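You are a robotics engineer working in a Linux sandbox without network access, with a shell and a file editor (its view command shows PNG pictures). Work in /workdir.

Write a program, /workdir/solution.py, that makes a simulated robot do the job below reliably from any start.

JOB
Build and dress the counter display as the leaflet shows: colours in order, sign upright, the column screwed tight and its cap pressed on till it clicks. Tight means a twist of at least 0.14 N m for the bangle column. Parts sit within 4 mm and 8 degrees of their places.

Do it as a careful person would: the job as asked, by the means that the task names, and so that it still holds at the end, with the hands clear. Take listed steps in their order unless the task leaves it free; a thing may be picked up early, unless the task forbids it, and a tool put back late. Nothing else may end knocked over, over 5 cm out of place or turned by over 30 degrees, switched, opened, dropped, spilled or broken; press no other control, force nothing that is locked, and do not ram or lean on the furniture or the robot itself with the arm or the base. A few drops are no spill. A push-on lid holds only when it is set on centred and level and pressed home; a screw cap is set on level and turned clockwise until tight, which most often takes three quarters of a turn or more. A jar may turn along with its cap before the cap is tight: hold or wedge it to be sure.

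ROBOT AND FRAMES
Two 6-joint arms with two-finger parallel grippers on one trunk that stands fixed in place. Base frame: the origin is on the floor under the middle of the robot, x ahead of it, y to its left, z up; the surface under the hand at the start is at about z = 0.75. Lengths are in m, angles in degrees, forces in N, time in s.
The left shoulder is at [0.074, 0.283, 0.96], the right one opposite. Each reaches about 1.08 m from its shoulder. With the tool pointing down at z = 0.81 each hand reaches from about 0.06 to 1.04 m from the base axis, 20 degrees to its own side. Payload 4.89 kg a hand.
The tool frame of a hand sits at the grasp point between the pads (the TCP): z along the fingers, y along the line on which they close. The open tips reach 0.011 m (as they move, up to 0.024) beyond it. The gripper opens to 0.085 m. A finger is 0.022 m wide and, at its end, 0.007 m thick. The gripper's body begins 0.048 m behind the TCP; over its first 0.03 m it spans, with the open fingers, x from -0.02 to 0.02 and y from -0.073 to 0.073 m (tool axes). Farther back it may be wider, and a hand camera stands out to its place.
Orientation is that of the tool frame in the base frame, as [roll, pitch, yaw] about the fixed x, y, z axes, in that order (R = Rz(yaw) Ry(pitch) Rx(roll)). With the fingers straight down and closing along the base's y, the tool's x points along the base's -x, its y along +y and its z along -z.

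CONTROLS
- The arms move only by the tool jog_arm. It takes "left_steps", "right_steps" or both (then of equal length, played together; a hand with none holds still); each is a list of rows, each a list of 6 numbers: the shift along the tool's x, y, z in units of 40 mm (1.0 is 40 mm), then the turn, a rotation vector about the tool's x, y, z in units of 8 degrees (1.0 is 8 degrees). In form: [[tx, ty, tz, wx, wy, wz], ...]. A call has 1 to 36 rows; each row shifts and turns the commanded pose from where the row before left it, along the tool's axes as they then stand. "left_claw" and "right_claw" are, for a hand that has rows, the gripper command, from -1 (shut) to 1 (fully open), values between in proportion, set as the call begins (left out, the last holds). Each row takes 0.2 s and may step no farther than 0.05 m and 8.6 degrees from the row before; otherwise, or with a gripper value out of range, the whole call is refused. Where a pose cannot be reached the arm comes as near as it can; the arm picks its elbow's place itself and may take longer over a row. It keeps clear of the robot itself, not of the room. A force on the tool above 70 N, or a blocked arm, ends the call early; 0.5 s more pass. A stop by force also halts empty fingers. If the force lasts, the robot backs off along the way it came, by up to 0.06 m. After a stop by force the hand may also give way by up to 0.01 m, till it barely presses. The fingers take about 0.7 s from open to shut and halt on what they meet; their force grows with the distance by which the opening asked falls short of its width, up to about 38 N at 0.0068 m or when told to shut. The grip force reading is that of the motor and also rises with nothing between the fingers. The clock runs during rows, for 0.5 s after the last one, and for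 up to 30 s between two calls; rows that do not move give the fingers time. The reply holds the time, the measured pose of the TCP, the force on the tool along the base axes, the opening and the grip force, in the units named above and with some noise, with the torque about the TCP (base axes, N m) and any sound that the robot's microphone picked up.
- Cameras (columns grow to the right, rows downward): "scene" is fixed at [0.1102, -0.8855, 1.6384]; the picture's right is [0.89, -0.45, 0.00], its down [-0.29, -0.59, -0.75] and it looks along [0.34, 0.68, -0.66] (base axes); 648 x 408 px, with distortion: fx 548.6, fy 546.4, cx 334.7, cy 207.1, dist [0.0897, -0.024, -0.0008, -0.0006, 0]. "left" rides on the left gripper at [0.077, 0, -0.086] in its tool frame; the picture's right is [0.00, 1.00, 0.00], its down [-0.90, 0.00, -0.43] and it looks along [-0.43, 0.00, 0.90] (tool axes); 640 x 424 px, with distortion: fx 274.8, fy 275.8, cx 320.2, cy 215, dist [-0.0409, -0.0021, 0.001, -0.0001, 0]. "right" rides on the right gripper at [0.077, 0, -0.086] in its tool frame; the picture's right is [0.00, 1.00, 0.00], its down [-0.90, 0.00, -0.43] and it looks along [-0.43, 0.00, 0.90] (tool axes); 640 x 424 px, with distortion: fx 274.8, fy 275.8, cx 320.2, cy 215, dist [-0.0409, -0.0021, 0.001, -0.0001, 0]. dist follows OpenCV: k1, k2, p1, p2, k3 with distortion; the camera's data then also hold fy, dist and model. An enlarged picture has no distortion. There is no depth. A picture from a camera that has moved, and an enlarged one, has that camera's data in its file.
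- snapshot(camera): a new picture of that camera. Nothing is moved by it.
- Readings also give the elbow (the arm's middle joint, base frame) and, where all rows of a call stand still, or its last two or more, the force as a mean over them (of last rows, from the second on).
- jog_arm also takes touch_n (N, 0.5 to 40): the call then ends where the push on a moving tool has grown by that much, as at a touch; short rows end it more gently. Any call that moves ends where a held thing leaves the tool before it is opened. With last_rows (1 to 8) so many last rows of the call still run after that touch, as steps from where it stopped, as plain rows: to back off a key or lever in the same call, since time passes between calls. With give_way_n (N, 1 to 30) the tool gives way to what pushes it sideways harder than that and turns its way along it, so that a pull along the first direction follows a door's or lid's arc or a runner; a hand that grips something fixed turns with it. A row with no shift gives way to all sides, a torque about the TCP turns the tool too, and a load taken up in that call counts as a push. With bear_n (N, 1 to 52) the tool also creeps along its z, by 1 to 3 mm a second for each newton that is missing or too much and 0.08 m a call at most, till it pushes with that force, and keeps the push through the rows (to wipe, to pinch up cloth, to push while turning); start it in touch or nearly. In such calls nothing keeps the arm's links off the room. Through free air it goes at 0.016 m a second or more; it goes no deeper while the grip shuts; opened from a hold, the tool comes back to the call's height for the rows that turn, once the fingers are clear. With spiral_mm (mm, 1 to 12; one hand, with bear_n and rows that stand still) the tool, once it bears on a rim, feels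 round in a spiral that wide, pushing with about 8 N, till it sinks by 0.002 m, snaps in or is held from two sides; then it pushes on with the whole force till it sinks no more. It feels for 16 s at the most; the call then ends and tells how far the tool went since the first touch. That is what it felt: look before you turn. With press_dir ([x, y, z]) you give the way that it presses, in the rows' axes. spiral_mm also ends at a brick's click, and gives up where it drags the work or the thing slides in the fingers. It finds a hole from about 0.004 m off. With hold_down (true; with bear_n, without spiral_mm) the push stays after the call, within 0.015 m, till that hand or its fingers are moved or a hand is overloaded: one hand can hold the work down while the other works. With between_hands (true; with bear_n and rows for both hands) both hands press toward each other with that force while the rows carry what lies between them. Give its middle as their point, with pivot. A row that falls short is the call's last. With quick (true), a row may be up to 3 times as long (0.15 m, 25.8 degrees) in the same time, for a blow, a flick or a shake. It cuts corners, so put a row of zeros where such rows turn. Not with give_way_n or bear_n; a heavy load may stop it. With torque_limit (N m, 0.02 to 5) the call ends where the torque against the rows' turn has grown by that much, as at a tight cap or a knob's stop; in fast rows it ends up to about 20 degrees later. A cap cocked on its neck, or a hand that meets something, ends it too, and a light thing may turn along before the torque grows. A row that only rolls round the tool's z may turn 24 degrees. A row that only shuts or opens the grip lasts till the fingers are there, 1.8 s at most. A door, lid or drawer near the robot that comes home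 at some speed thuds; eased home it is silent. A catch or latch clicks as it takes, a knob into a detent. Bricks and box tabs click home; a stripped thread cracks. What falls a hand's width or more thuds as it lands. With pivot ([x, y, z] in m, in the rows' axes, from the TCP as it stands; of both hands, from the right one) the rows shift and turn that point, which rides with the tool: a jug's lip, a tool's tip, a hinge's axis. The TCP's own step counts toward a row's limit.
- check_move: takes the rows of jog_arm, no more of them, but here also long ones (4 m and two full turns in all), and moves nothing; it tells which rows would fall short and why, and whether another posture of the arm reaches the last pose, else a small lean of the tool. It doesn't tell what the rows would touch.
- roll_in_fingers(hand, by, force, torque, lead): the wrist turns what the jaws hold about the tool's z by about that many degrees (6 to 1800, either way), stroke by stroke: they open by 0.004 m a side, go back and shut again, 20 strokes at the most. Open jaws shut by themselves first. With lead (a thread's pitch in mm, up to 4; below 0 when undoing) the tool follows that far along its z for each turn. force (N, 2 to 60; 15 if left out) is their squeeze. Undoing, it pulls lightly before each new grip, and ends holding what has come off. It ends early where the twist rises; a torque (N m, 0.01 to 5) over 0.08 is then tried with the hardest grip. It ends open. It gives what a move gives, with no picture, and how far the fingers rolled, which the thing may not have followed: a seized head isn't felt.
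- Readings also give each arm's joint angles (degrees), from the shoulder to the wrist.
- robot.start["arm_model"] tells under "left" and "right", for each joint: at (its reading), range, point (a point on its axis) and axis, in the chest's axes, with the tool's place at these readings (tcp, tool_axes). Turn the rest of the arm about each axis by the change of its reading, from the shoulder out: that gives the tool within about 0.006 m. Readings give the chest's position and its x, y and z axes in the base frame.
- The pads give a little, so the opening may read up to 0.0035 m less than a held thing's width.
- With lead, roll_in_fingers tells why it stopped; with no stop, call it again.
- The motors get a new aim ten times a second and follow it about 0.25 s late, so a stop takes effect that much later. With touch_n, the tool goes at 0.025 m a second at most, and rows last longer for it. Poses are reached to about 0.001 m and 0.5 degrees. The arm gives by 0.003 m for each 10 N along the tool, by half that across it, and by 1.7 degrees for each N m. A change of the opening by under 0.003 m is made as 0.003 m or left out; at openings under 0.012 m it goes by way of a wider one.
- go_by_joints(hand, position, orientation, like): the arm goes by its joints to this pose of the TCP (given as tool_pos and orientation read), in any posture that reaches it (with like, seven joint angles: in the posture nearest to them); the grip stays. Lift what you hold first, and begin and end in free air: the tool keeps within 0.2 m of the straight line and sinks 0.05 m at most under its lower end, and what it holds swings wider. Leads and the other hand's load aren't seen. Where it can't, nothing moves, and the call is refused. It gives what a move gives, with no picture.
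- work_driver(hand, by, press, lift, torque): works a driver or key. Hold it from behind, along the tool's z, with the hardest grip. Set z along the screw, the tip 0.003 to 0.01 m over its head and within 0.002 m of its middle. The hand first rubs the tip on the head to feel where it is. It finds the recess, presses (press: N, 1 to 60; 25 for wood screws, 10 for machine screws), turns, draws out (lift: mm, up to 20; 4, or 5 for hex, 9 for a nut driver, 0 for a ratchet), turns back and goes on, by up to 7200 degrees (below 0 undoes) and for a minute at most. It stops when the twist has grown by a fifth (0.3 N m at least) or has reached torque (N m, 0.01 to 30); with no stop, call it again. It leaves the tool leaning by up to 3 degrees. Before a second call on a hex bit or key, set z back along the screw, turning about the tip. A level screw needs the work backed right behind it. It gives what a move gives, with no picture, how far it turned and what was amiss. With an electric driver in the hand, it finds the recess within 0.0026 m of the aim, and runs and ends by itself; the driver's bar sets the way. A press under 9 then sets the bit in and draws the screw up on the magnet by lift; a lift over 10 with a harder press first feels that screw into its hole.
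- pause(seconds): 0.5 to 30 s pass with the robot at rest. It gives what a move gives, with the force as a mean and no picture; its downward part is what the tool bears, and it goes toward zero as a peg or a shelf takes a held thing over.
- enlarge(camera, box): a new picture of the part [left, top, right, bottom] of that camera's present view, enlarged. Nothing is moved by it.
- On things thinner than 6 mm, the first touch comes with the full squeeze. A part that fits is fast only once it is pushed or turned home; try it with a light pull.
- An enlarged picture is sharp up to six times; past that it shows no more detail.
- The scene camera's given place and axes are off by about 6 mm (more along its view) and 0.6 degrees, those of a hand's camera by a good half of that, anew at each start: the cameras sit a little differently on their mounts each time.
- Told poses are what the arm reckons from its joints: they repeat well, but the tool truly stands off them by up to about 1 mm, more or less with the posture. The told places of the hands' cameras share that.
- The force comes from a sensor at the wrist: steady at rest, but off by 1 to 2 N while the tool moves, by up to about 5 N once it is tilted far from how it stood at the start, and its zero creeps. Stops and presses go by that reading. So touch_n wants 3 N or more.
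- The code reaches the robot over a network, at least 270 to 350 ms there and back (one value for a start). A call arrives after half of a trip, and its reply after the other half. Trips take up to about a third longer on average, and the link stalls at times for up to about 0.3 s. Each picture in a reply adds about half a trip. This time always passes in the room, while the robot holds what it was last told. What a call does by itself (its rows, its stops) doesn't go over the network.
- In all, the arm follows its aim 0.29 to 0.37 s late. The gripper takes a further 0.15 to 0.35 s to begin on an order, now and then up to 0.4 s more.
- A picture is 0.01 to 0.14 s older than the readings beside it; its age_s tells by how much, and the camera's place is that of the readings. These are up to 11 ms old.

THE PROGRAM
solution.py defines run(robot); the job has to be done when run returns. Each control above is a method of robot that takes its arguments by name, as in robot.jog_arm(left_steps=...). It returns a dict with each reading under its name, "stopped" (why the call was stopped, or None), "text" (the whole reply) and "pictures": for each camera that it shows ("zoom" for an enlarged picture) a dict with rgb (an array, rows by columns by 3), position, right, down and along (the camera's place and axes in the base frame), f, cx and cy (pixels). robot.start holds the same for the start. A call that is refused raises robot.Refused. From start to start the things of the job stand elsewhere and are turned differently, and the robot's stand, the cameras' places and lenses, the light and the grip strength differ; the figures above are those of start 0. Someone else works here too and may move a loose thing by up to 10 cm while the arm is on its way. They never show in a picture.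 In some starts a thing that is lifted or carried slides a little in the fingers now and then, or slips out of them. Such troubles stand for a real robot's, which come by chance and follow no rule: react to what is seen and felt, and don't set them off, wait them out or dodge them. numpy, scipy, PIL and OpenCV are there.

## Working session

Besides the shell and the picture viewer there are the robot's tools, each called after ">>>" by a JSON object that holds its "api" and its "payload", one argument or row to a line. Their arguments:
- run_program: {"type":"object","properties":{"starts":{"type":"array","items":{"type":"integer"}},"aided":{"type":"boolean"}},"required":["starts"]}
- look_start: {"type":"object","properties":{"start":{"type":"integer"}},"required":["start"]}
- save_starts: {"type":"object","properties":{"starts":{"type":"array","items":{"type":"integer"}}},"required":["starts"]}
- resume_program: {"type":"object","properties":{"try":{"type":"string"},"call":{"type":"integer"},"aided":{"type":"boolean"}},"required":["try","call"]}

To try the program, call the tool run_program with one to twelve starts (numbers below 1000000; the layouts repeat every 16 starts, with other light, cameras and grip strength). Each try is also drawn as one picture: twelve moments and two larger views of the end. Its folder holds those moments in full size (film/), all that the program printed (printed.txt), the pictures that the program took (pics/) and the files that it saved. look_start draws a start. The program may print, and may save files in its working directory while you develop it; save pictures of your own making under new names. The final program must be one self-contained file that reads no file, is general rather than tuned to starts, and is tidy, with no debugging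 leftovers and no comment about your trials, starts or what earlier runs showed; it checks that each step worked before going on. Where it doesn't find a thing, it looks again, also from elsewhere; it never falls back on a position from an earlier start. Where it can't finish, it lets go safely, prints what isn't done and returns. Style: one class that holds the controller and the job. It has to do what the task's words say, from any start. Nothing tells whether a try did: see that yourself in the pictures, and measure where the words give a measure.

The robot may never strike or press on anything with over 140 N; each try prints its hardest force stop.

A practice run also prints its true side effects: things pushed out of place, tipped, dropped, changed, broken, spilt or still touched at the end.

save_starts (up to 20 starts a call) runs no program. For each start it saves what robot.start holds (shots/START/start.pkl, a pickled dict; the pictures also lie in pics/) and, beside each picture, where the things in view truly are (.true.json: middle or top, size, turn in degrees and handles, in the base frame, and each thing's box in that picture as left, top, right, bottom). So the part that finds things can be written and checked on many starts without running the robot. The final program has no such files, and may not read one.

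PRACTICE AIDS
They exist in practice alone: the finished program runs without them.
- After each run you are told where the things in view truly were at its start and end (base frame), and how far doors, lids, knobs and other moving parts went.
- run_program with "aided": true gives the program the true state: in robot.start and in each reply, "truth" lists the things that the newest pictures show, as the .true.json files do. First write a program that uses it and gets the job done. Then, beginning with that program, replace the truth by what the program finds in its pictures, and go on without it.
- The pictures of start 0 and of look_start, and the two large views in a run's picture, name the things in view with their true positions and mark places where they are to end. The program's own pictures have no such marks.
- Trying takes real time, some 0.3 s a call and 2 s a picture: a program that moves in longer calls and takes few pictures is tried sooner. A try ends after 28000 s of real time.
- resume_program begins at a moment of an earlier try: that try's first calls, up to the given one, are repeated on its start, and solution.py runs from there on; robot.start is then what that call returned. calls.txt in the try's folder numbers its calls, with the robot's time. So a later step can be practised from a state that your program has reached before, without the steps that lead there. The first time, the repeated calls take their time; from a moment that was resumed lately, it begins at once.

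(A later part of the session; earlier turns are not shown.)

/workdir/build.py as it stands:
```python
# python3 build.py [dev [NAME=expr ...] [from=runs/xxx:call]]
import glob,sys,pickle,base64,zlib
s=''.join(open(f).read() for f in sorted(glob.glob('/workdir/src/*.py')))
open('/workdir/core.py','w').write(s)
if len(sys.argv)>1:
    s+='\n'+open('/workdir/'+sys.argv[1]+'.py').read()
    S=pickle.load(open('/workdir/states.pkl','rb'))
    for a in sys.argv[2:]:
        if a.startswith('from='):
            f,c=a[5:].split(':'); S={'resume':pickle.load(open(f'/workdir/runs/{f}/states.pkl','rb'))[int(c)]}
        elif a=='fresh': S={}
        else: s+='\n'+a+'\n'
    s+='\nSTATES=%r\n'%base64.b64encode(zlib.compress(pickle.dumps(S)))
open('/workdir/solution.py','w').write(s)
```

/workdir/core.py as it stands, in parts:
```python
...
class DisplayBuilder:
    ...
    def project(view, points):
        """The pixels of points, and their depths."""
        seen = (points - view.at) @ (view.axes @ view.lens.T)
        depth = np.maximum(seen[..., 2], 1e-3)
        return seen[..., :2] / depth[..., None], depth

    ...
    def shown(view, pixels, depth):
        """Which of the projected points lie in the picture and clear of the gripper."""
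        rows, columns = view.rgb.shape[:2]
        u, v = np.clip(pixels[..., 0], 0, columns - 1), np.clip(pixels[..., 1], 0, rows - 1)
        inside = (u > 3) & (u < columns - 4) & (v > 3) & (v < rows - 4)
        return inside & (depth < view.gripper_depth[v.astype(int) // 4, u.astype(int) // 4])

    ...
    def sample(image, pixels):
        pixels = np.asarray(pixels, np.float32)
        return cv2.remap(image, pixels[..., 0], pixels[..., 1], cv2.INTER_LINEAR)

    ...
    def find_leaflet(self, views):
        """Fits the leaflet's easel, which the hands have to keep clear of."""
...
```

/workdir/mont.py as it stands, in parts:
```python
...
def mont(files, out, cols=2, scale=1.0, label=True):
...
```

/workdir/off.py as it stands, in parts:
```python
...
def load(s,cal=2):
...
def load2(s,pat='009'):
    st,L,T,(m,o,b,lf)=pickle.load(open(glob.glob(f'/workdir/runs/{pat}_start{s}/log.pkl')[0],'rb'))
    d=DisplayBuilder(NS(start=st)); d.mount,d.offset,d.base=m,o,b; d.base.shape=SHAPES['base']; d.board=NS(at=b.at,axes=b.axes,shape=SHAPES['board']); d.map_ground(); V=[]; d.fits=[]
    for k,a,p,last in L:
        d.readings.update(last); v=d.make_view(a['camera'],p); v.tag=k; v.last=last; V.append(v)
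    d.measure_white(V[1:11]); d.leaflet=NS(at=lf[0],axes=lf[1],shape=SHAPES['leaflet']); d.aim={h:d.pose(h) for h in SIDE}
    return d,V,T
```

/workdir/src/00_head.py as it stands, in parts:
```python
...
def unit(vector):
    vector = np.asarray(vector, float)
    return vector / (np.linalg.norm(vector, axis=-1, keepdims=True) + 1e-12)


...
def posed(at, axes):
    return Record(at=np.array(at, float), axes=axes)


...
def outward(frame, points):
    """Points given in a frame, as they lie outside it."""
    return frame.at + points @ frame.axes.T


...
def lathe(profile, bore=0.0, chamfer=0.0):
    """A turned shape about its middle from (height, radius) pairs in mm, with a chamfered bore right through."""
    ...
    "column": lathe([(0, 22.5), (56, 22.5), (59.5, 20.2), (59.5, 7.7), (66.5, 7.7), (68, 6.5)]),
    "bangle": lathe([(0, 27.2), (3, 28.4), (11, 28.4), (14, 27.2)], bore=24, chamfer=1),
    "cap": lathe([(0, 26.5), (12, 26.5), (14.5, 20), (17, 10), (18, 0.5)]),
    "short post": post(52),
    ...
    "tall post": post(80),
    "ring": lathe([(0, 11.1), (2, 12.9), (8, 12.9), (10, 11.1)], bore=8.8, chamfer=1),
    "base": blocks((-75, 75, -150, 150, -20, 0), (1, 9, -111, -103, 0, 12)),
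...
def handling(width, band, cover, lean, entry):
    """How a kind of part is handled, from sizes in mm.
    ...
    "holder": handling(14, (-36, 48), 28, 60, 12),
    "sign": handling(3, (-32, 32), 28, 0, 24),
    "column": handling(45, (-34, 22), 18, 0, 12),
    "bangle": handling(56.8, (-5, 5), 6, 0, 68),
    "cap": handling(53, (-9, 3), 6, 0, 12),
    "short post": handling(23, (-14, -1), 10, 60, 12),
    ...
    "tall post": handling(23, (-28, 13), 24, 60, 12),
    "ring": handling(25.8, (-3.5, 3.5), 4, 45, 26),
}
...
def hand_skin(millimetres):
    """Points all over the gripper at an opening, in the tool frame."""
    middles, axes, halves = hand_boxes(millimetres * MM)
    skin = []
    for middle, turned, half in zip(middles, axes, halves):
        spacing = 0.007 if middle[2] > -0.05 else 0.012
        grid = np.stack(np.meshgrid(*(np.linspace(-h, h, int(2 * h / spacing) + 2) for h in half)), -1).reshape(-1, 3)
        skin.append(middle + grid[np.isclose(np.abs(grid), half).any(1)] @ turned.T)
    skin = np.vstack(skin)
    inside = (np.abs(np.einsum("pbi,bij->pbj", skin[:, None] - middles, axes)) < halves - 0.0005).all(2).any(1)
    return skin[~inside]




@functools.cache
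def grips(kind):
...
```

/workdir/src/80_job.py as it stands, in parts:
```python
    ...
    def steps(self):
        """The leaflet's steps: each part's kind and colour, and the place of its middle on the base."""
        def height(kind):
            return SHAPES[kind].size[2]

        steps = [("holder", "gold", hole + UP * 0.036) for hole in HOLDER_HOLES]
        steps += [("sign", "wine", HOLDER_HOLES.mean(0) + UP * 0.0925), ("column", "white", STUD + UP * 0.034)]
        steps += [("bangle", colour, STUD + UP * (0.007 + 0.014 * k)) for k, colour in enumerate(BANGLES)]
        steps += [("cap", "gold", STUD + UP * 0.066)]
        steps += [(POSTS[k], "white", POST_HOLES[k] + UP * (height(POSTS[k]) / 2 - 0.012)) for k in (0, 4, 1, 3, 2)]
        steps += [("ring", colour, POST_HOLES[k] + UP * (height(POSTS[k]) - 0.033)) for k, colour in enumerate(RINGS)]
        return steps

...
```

```bash
cd /workdir && python3 - <<'E'
import re
p='src/00_head.py'; s=open(p).read()
s=s.replace('''lathe([(0, 27.2), (3, 28.4), (11, 28.4), (14, 27.2)], bore=24, chamfer=1)''','''lathe([(0, 27.1), (1.9, 28.5), (12.1, 28.5), (14, 27.1)], bore=24, chamfer=1.15)''')
s=s.replace('''lathe([(0, 26.5), (12, 26.5), (14.5, 20), (17, 10), (18, 0.5)])''','''lathe([(0, 26.8), (10.5, 26.8), (14, 20), (17, 10), (18, 0.5)])''')
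s=s.replace('''lathe([(0, 11.1), (2, 12.9), (8, 12.9), (10, 11.1)], bore=8.8, chamfer=1)''','''lathe([(0, 11.1), (1.7, 13), (8.3, 13), (10, 11.1)], bore=9, chamfer=1.05)''')
s=s.replace('handling(3, (-32, 32), 28, 0, 24)','handling(3, (-32, 32), 28, 0, 22)').replace('handling(56.8,','handling(57,').replace('handling(25.8,','handling(26,').replace('handling(53, (-9, 3), 6, 0, 12)','handling(53.6, (-9, 1.5), 6, 0, 8)')
s=s.replace("return skin[~inside]\n\n\n\n\n","return skin[~inside]\n\n\n")
open(p,'w').write(s)
p='src/80_job.py'; s=open(p).read()
s=s.replace('UP * 0.0925','UP * 0.0945').replace('UP * 0.066','UP * 0.069')
open(p,'w').write(s)
E
cat tr.sh; ls runs | tail -20; grep -n "cap" runs/018*/trace.txt | cut -c1-260 | head -20
```

```text
#!/bin/bash
# tr.sh run [pattern]: notes of a run
grep '>>' /workdir/runs/$1/trace.txt | sed 's/   >> //; s/ None//; s/  */ /g' | grep -E "${2:-.}" | cut -c1-${3:-170}
008_start7
008_start8
008_start9
009_start16
009_start17
009_start18
009_start19
009_start20
009_start21
009_start22
009_start23
010_start16
011_start16
012_start16
013_start16
014_start16
015_start16
016_start16
017_start16
018_start16
221:   >> ==== step 8 ('cap', 'gold') call 279
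224:   >> inspect cap gold s0.79 tilt0.9 moved[-0.69  0.12 -0.3 ] None
227:   >> last cap gold s0.74 tilt0.0 moved[-0.42 -0.07  0.  ] None
234:   >> held cap gold s0.72 tilt0.2  None [ 0.44 -0.12  0.  ] 0.0 | steady 0.72 slid 0.75 [-0.16 -0.07  0.51] 0.5
242:   >> cap [ 1.9 -0.7 -5.5]
249:   >> inspect cap gold s0.75 tilt2.8 moved[-2.41 -0.15  8.76] None
```

```bash
cd /workdir && cat off.py; cat mont.py; ls shots; ls shots/0 shots/0/pics; python3 - <<'E'
import json,glob
for n in range(16):
    T=json.load(open(glob.glob(f'shots/{n}/pics/*scene.true.json')[0]))
    T=T if isinstance(T,list) else T.get('things',T)
    print(n,[ {k:v for k,v in t.items() if k in('tilt','turn','centre')} for t in T if 'display sign' in t.get('name','')])
E
```

```text
import pickle,glob,time,numpy as np,cv2
from types import SimpleNamespace as NS
from core import *
from mont import mont
np.set_printoptions(precision=4,suppress=True,linewidth=160)
def load(s,cal=2):
    B0,st,L=pickle.load(open(glob.glob(f'/workdir/runs/00[78]_start{s}/log.pkl')[0],'rb'))
    d=DisplayBuilder(NS(start=st)); V=[]; T={}
    if cal==2: d.mount,d.offset,d.base=pickle.load(open('/workdir/cal.pkl','rb'))[s]
    for tag,h,r,last in L:
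        d.readings.update(last); v=d.make_view(h,r['pictures'][h]); v.tag=tag; v.last=last; V.append(v)
        for t in r['truth']: T[(t['name'],tuple(t['centre']))]=t
    d.B0=B0
    if cal==1:
        d.base=next(b for b in map(d.match_base,V) if b); d.ok=d.solve_mounts(V)
    if cal:
        d.base.shape=SHAPES['base']; d.board=NS(at=d.base.at.copy(),axes=d.base.axes.copy(),shape=SHAPES['board']); d.map_ground()
        d.measure_white(V); d.fits=[]
    return d,V,list(T.values())
def draw(d,v,fits,z=1,img=None):
    i=cv2.resize(np.ascontiguousarray(v.rgb[...,::-1]).astype(np.uint8),None,fx=z,fy=z,interpolation=cv2.INTER_CUBIC) if img is None else img
    for f in fits:
        for u in d.outline(v,f.shape,f.at,f.axes).pixels: cv2.circle(i,tuple(np.round(((u+0.5)*z-0.5)*8).astype(int)),6,(0,0,255) if getattr(f,'c',0)==0 else (0,255,0),-1,cv2.LINE_AA,3)
    return i
def crop(d,v,f,size=320,mm=110):
    u,dep=d.project(v,f.at); half=mm*1e-3*v.lens[0,0]/dep/2; z=size/2/half
    M=np.array([[z,0,size/2-z*u[0]],[0,z,size/2-z*u[1]]]); i=cv2.warpAffine(np.ascontiguousarray(v.rgb[...,::-1]).astype(np.uint8),M,(size,size),flags=cv2.INTER_CUBIC)
    for p in d.outline(v,f.shape,f.at,f.axes).pixels: cv2.circle(i,tuple(np.round((M@[*p,1])*8).astype(int)),7,(0,0,255),-1,cv2.LINE_AA,3)
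    return i
def load2(s,pat='009'):
    st,L,T,(m,o,b,lf)=pickle.load(open(glob.glob(f'/workdir/runs/{pat}_start{s}/log.pkl')[0],'rb'))
    d=DisplayBuilder(NS(start=st)); d.mount,d.offset,d.base=m,o,b; d.base.shape=SHAPES['base']; d.board=NS(at=b.at,axes=b.axes,shape=SHAPES['board']); d.map_ground(); V=[]; d.fits=[]
    for k,a,p,last in L:
        d.readings.update(last); v=d.make_view(a['camera'],p); v.tag=k; v.last=last; V.append(v)
    d.measure_white(V[1:11]); d.leaflet=NS(at=lf[0],axes=lf[1],shape=SHAPES['leaflet']); d.aim={h:d.pose(h) for h in SIDE}
    return d,V,T
import sys, cv2, numpy as np
def mont(files, out, cols=2, scale=1.0, label=True):
    ims=[cv2.imread(f) if isinstance(f,str) else f for f in files]
    h=max(i.shape[0] for i in ims); w=max(i.shape[1] for i in ims)
    rows=(len(ims)+cols-1)//cols
    M=np.zeros((rows*h,cols*w,3),np.uint8)
    for k,i in enumerate(ims):
        r,c=divmod(k,cols); M[r*h:r*h+i.shape[0],c*w:c*w+i.shape[1]]=i
        if label and isinstance(files[k],str): cv2.putText(M,files[k][-34:],(c*w+3,r*h+14),0,0.45,(0,255,255),1)
    if scale!=1: M=cv2.resize(M,None,fx=scale,fy=scale,interpolation=cv2.INTER_CUBIC if scale>1 else cv2.INTER_AREA)
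    cv2.imwrite(out,M)
if __name__=='__main__':
    mont(sys.argv[4:],sys.argv[1],int(sys.argv[2]),float(sys.argv[3]))
0
1
10
11
12
13
14
15
2
3
4
5
6
7
8
9
shots/0:
pics
start.pkl

shots/0/pics:
000_left.json
000_left.png
000_left.true.json
000_right.json
000_right.png
000_right.true.json
000_scene.json
000_scene.png
000_scene.true.json
0 [{'centre': [0.495, 0.05, 0.794], 'tilt': 0}]
1 [{'centre': [0.345, -0.05, 0.794], 'tilt': 0}]
2 [{'centre': [0.295, 0.05, 0.794], 'tilt': 0}]
3 [{'centre': [0.395, 0.0, 0.794], 'tilt': 0}]
4 [{'centre': [0.395, 0.0, 0.794], 'tilt': 0}]
5 [{'centre': [0.345, 0.0, 0.794], 'tilt': 0}]
6 [{'centre': [0.395, 0.05, 0.794], 'tilt': 0}]
7 [{'centre': [0.545, 0.0, 0.794], 'tilt': 0}]
8 [{'centre': [0.345, -0.05, 0.794], 'tilt': 0}]
9 [{'centre': [0.445, -0.05, 0.794], 'tilt': 0}]
10 [{'centre': [0.445, 0.0, 0.794], 'tilt': 0}]
11 [{'centre': [0.395, 0.05, 0.794], 'tilt': 0}]
12 [{'centre': [0.495, -0.05, 0.794], 'tilt': 0}]
13 [{'centre': [0.445, -0.05, 0.794], 'tilt': 0}]
14 [{'centre': [0.395, -0.05, 0.794], 'tilt': 0}]
15 [{'centre': [0.395, 0.05, 0.794], 'tilt': 0}]
```

```bash
cd /workdir && python3 build.py && export OMP_NUM_THREADS=1 OPENBLAS_NUM_THREADS=1 && cat > t_leaf.py <<'E'
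from off import *
ims=[];sg=[]
for s in list(range(16,24))+list(range(8,16)):
    d,V,T=load2(s) if s>=16 else load(s)
    if s<16: d.leaflet=d.find_leaflet(V)
    L=d.leaflet
    y,z=np.meshgrid(np.linspace(.215,-.215,400),np.linspace(.16,-.16,298)); P=outward(L,np.dstack([0*y,y,z]))
    best=max(V,key=lambda v:d.shown(v,*d.project(v,P[::10,::10])).mean()*(np.median(v.lens[0,0]/d.project(v,P[::10,::10])[1]))**.3)
    ims.append(d.sample(best.rgb,d.project(best,P)[0])[...,::-1].astype(np.uint8))
mont(ims,'v/a.png',4,1.0)
E
python3 t_leaf.py
```

```text
(no output)
```

View /workdir/v/a.png

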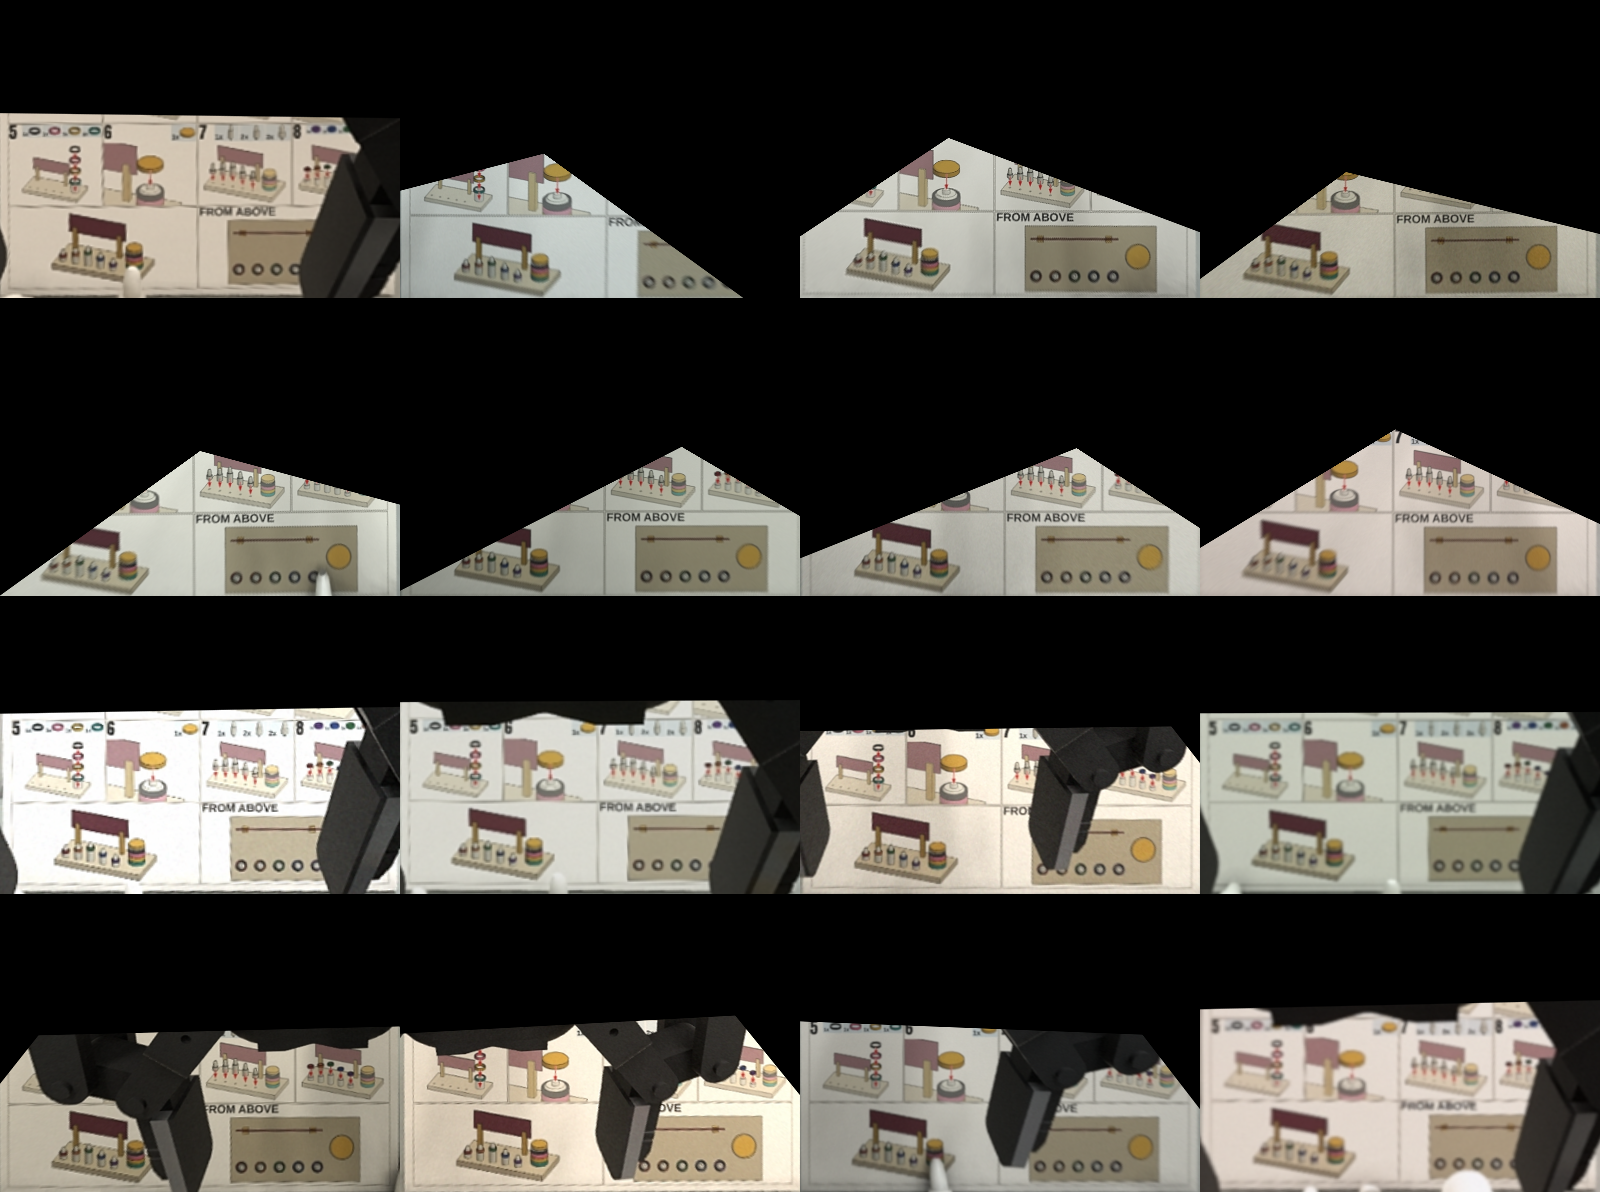

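```bash
cd /workdir && export OMP_NUM_THREADS=1 OPENBLAS_NUM_THREADS=1 && cat > t_leaf.py <<'E'
from off import *
ims=[];sg=[]
for s in list(range(16,24))+list(range(8,16)):
    d,V,T=load2(s) if s>=16 else load(s)
    if s<16: d.leaflet=d.find_leaflet(V)
    L=d.leaflet
    y,z=np.meshgrid(np.linspace(.175,.035,350),np.linspace(-.095,-.145,125)); P=outward(L,np.dstack([0*y,y,z]))
    best=max(V,key=lambda v:d.shown(v,*d.project(v,P[::10,::10])).mean()**3*(np.median(v.lens[0,0]/d.project(v,P[::10,::10])[1])))
    i=d.sample(best.rgb,d.project(best,P)[0])[...,::-1]; i=i/np.median(i[:20,-30:].reshape(-1,3),0)*230
    g=i.mean(2,keepdims=True); ims.append(np.clip(g+(i-g)*2.2,0,255).astype(np.uint8))
mont(ims,'v/a.png',4,1.0)
E
python3 t_leaf.py
```

```text
/workdir/t_leaf.py:9: RuntimeWarning: divide by zero encountered in divide
  i=d.sample(best.rgb,d.project(best,P)[0])[...,::-1]; i=i/np.median(i[:20,-30:].reshape(-1,3),0)*230
/workdir/t_leaf.py:9: RuntimeWarning: invalid value encountered in divide
  i=d.sample(best.rgb,d.project(best,P)[0])[...,::-1]; i=i/np.median(i[:20,-30:].reshape(-1,3),0)*230
/workdir/t_leaf.py:10: RuntimeWarning: invalid value encountered in subtract
  g=i.mean(2,keepdims=True); ims.append(np.clip(g+(i-g)*2.2,0,255).astype(np.uint8))
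/workdir/t_leaf.py:10: RuntimeWarning: invalid value encountered in cast
  g=i.mean(2,keepdims=True); ims.append(np.clip(g+(i-g)*2.2,0,255).astype(np.uint8))
```

View /workdir/v/a.png

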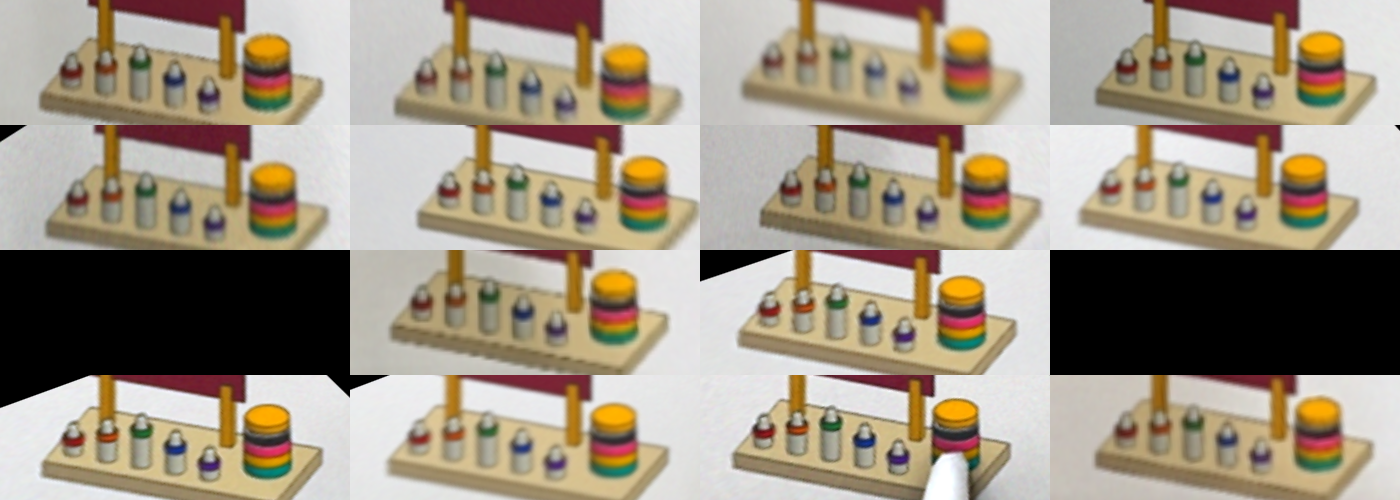

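```bash
cd /workdir && export OMP_NUM_THREADS=1 OPENBLAS_NUM_THREADS=1 && cat > t_leaf.py <<'E'
from off import *
ims=[];sg=[]
for s in list(range(16,24))+list(range(8,16)):
    d,V,T=load2(s) if s>=16 else load(s)
    L=posed(d.base.at+[-.15,0,.0125],np.eye(3))
    for side in (1,-1):
        y,z=np.meshgrid(np.linspace(.105,-.105,300)*side,np.linspace(.036,-.036,103)); P=outward(L,np.dstack([0*y,y,z]))
        best=max(V,key=lambda v:d.shown(v,*d.project(v,P[::10,::10])).mean()**3*(np.median(v.lens[0,0]/d.project(v,P[::10,::10])[1]))*-side*unit(v.at-L.at)[0])
        ims.append(d.sample(best.rgb,d.project(best,P)[0])[...,::-1].astype(np.uint8))
mont(ims,'v/a.png',4,1.0)
E
python3 t_leaf.py
```

```text
(no output)
```

View /workdir/v/a.png

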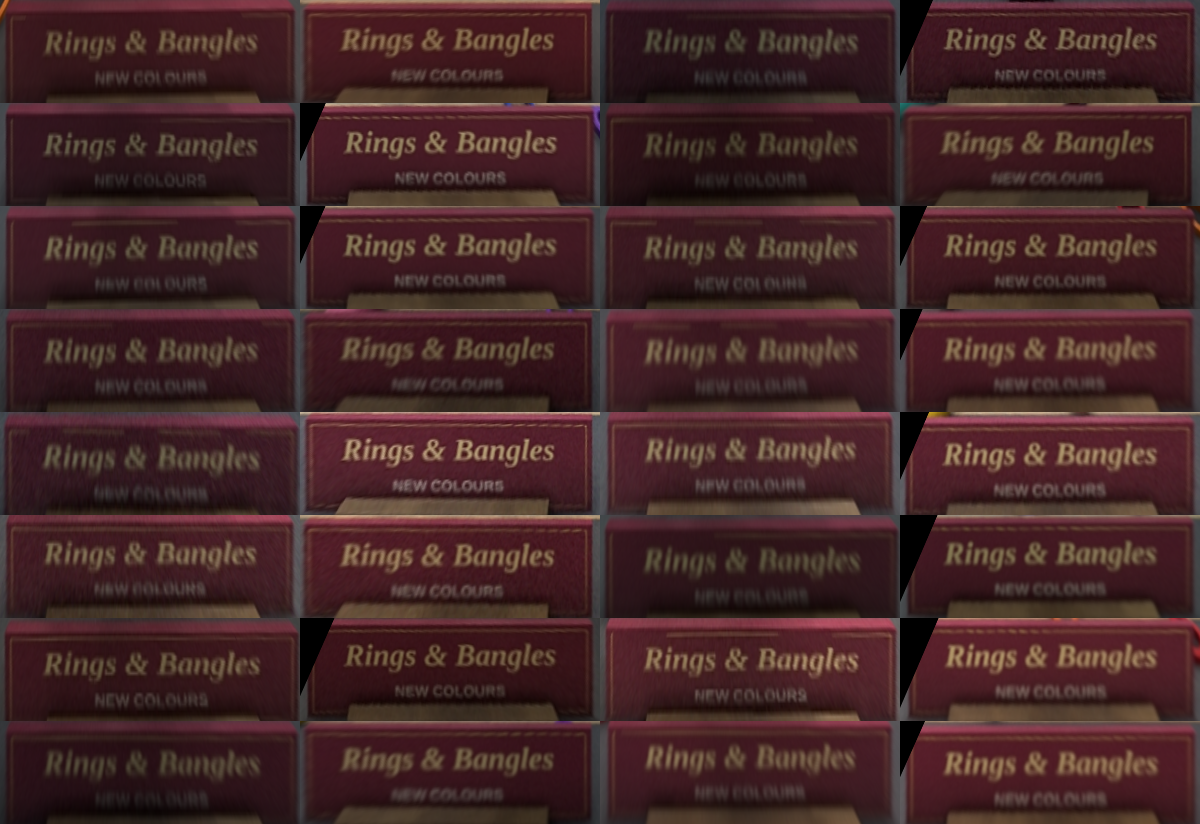

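```bash
cd /workdir && grep -A32 "==== step 2" runs/011_start16/trace.txt | cut -c1-250 | tail -26; cat t_plan.py; sed -n 221,250p runs/018_start16/trace.txt | cut -c1-330 | tail -17
```

```text
   >> ==== step 2 ('sign', 'wine') call 46
#47 jog_arm left 15 {'left_claw': 1.0} p=[0.4766, 0.0347, 0.8768] F=[-0.4, -0.1, -0.2] M=[0.04, -0.08, 0.01] w=0.0851 g=0.1 None ["left joints allow a turn about the tool's z of: [250.0, -100.0]"]
#49 jog_arm left 13 {'left_claw': 1.0} p=[0.4767, 0.0647, 0.8772] F=[-0.8, -0.2, 0.2] M=[0.02, -0.12, 0.03] w=0.0851 g=0.0 None ["left joints allow a turn about the tool's z of: [160.0, -190.0]"]
   >> inspect sign wine s0.68 tilt1.7 moved[-0.2   0.89 -2.1 ] err[ 0.45  0.42 -1.6 ] t0
   >> off [-194.2  -36.8  -82.2] 1.7
#51 jog_arm left 9 {'left_claw': -0.51} p=[0.4961, 0.0505, 0.8457] F=[-0.1, -0.1, 0.6] M=[0.02, -0.01, 0.03] w=0.0208 g=0.1 None ["left joints allow a turn about the tool's z of: [110.0, -230.0]"]
   >> last sign wine s0.57 tilt1.7 moved[-1.16  0.02 -0.  ] err[-0.71  0.43 -1.6 ] t0
#53 jog_arm left 7 {'touch_n': 6} p=[0.4942, 0.0508, 0.8132] F=[-0.4, -0.2, 0.9] M=[0.03, -0.05, 0.03] w=0.0205 g=0.0 None ["left joints allow a turn about the tool's z of: [110.0, -230.0]"]
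#54 jog_arm left 9 {'touch_n': 6} p=[0.4936, 0.0507, 0.8014] F=[-0.2, -0.5, 0.0] M=[0.07, -0.02, 0.02] w=0.0208 g=0.1 None ["left joints allow a turn about the tool's z of: [110.0, -230.0]"]
#55 jog_arm left 3 {'left_claw': -1.0} p=[0.495, 0.0505, 0.8015] F=[3.6, 1.1, 0.0] M=[-0.13, -0.19, -0.04] w=0.0026 g=38.0 None ["left joints allow a turn about the tool's z of: [110.0, -230.0]"]
#56 jog_arm left 8 {} p=[0.4937, 0.0505, 0.8318] F=[-0.5, 0.2, -0.8] M=[-0.02, -0.06, -0.02] w=0.0026 g=37.6 None ["left joints allow a turn about the tool's z of: [110.0, -230.0]"]
#57 jog_arm left 13 {} p=[0.6891, 0.0871, 0.9197] F=[-0.7, -0.4, -0.2] M=[0.05, -0.09, 0.0] w=0.0026 g=37.5 None ["left joints allow a turn about the tool's z of: [100.0, -240.0]"]
   >> holes [ True  True  True  True  True False False] [[0.06, -0.18], [-0.02, -0.06], [-0.13, 0.04], [-0.27, -0.08], [-0.35, -0.16]]
   >> held sign wine s0.52 tilt0.3  err[ 0.45  0.32 -2.14] t0 [ 0.3   0.19 -0.28] [-0.4 -0.3 -0. ]
#60 jog_arm left 4 {} p=[0.6888, 0.0872, 0.9114] F=[0.0, -0.4, 0.5] M=[0.06, 0.0, 0.03] w=0.0026 g=37.8 None ["left joints allow a turn about the tool's z of: [100.0, -240.0]"]
#61 jog_arm left 18 {'touch_n': 5} p=[0.6894, 0.087, 0.8832] F=[-0.7, 0.8, 4.3] M=[-0.1, -0.03, -0.02] w=0.0026 g=37.0 None ["left joints allow a turn about the tool's z of: [100.0, -240.0]"]
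   >> seat -0.5
#62 jog_arm left 8 {'bear_n': 20, 'press_dir': [0.0, -0.01, 1.0]} p=[0.6898, 0.087, 0.8831] F=[-2.7, 0.7, 20.1] M=[-0.01, 0.01, -0.02] w=0.0026 g=37.4 None ["left joints allow a turn about the tool's z of: [100.0, -240.0]"]
   >> press [ 0.5 -0.2 -0.6]
#63 jog_arm left 3 {'left_claw': -0.51} p=[0.6897, 0.087, 0.8832] F=[-0.6, 0.2, 0.2] M=[-0.04, -0.09, 0.01] w=0.0208 g=0.0 None ["left joints allow a turn about the tool's z of: [100.0, -240.0]"]
#64 jog_arm left 8 {} p=[0.6886, 0.0871, 0.9186] F=[-0.5, -0.1, -0.5] M=[0.01, -0.08, -0.01] w=0.0208 g=0.1 None ["left joints allow a turn about the tool's z of: [100.0, -240.0]"]
#65 jog_arm left 19 {'left_claw': 1.0} p=[0.6722, 0.0722, 0.956] F=[-0.5, -0.4, -0.5] M=[0.07, -0.09, -0.01] w=0.0848 g=0.0 None ["left joints allow a turn about the tool's z of: [230.0, -110.0]"]
#67 jog_arm left 13 {'left_claw': 1.0} p=[0.6724, 0.1021, 0.9558] F=[-0.1, -0.1, 0.5] M=[0.03, -0.02, 0.01] w=0.0848 g=0.0 None ["left joints allow a turn about the tool's z of: [150.0, -200.0]"]
   >> inspect sign wine s0.63 tilt0.2 moved[ 0.92 -0.18  1.24] err[ 1.03 -0.26 -0.77] t0
   >> off [ 1.5 -0.4  0.7] 0.2
from off import *
import sys
def level(p):
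    z=p.axes[:,2]*(np.sign(p.axes[2,2]) if p.kind in('ring','bangle') else 1)
    if angle(z,UP)<13.5: z=UP
    if p.shape.turned: p.axes=about_z(np.degrees(np.arctan2(z[1],z[0])))@turn([0,np.radians(angle(z,UP)),0])
    if p.kind not in('holder','sign'): 
        r=d.resting_height(p.shape,p.at[None],p.axes)[0]
        if abs(r-p.at[2])<0.002 and z[2]==1: p.at[2]=r
for s in map(int,sys.argv[1:]):
    d,V,T=load2(s) if s>=16 else load(s)
    F=[NS(kind=k,colour=c,at=at,axes=ax,shape=SHAPES[k]) for k,c,at,ax,sc in pickle.load(open(f'v/found{s}.pkl','rb'))]
    d.leaflet=F[-1]; d.parts=F[:-1]
    for p in d.parts: level(p)
    steps=[('holder','gold',HOLDER_HOLES[0]+[0,0,.036]),('holder','gold',HOLDER_HOLES[1]+[0,0,.036]),('sign','wine',HOLDER_HOLES.mean(0)+[0,0,.0925]),('column','white',STUD+[0,0,.034])]
    steps+=[('bangle',c,STUD+[0,0,.007+.014*i]) for i,c in enumerate(BANGLES)]+[('cap','gold',STUD+[0,0,.066])]
    steps+=[(POSTS[i],'white',POST_HOLES[i]+[0,0,SHAPES[POSTS[i]].size[2]/2-.012]) for i in (0,4,1,3,2)]
    steps+=[('ring',RINGS[i],POST_HOLES[i]+[0,0,SHAPES[POSTS[i]].size[2]-.012-.026+.005]) for i in range(5)]
    done=[];o=[];t0=time.time()
    for k,c,at in steps:
        c=[p for p in d.parts if p.kind==k and p.colour==c and not any(p is q for q in done)]
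        if not c: o.append(k+' MISSING'); continue
        p=c[0]; goal=compose(d.base,posed(at,np.eye(3)))
        for n in range(4):
            t=time.time(); pl=d.plan_step(p,goal); t=time.time()-t
            if pl is None: o.append(f'{k} t{angle(p.axes[:,2],UP):.0f} NOPLAN {t:.0f}s'); break
            if pl.cost>2 or not pl.final or t>5 or len(sys.argv)==2: o.append(f"{k[:4]} t{angle(p.axes[:,2],UP):.0f} {pl.hand[0]} {'' if pl.final else 'STAGE '}l{pl.grip.lean} g{pl.grip.cost:.1f} c{pl.cost:.1f} r{pl.pick.room*1e3:.0f}/{pl.put.room*1e3:.0f} {t:.0f}s"+(f' {pl.grip.at*1e3}' if len(sys.argv)==2 else ''))
            q=compose(pl.put.tool,pl.grip); p.at,p.axes=q.at,q.axes; level(p); d.active=pl.hand
            if pl.final: break
        p.at,p.axes=goal.at,goal.axes; done.append(p)
    print(s,f'{time.time()-t0:.0f}s',*o,sep='\n   ' if len(sys.argv)==2 else ' | ',flush=True)
   >> held cap gold s0.72 tilt0.2  None [ 0.44 -0.12  0.  ] 0.0 | steady 0.72 slid 0.75 [-0.16 -0.07  0.51] 0.5
#293 jog_arm right 4 {} p=[0.6522, -0.0563, 0.8809] F=[0.3, -0.8, -0.9] M=[0.1, 0.06, 0.02] w=0.0535 g=40.5  []
#294 jog_arm right 12 {'touch_n': 5} p=[0.6522, -0.0565, 0.8739] F=[-0.4, -1.8, -0.8] M=[0.1, 0.06, -0.01] w=0.0535 g=41.1 stopped in row 7 (right hand): the force on the tool changed by as much as was asked; the commanded pose now l []
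   >> seat 10.1
#295 jog_arm right 13 {'touch_n': 12} p=[0.6516, -0.0575, 0.8687] F=[-2.6, -3.3, 0.4] M=[0.04, -0.01, 0.0] w=0.0535 g=40.8 stopped in row 6 (right hand): the force on the tool changed by as much as was asked; the commanded pose now l []
   >> push [-0.1 -0.8  4.9]
#296 jog_arm right 15 {'bear_n': 48, 'press_dir': [-0.01, 0.01, 1.0]} p=[0.6536, -0.0575, 0.8581] F=[-7.1, -9.1, 47.2] M=[-0.05, 0.13, -0.05] w=0.0531 g=39.4  ['heard: snap']
#297 jog_arm right 8 {} p=[0.6536, -0.0574, 0.8583] F=[2.3, -4.2, 5.4] M=[0.12, -0.26, -0.01] w=0.0531 g=38.6  []
   >> cap [ 1.9 -0.7 -5.5]
#298 jog_arm right 3 {'right_claw': 0.67} p=[0.6536, -0.0575, 0.8583] F=[0.1, -0.8, -1.1] M=[0.09, 0.01, 0.01] w=0.0709 g=0.0  []
#299 jog_arm right 8 {} p=[0.6524, -0.0556, 0.9005] F=[-0.3, -0.6, -0.8] M=[0.07, -0.04, -0.01] w=0.0709 g=0.0  []
#300 jog_arm right 5 {'right_claw': 1.0} p=[0.6496, 0.0506, 0.9744] F=[-0.2, -1.1, 0.3] M=[0.13, -0.04, -0.1] w=0.0848 g=0.0  []
   >> base [0.75 0.76 0.77] [0.29 0.51 0.  ] 0.02
#302 jog_arm right 9 {'right_claw': 1.0} p=[0.6349, -0.0737, 0.9248] F=[0.4, -0.3, -1.1] M=[0.06, 0.04, 0.02] w=0.0848 g=0.1  []
#304 jog_arm right 10 {'right_claw': 1.0} p=[0.6315, -0.0504, 0.9245] F=[0.1, -1.1, -1.2] M=[0.13, -0.02, 0.04] w=0.0848 g=0.1  []
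   >> inspect cap gold s0.75 tilt2.8 moved[-2.41 -0.15  8.76] None
   >> off [-0.  -1.9  3.2] 2.8
```

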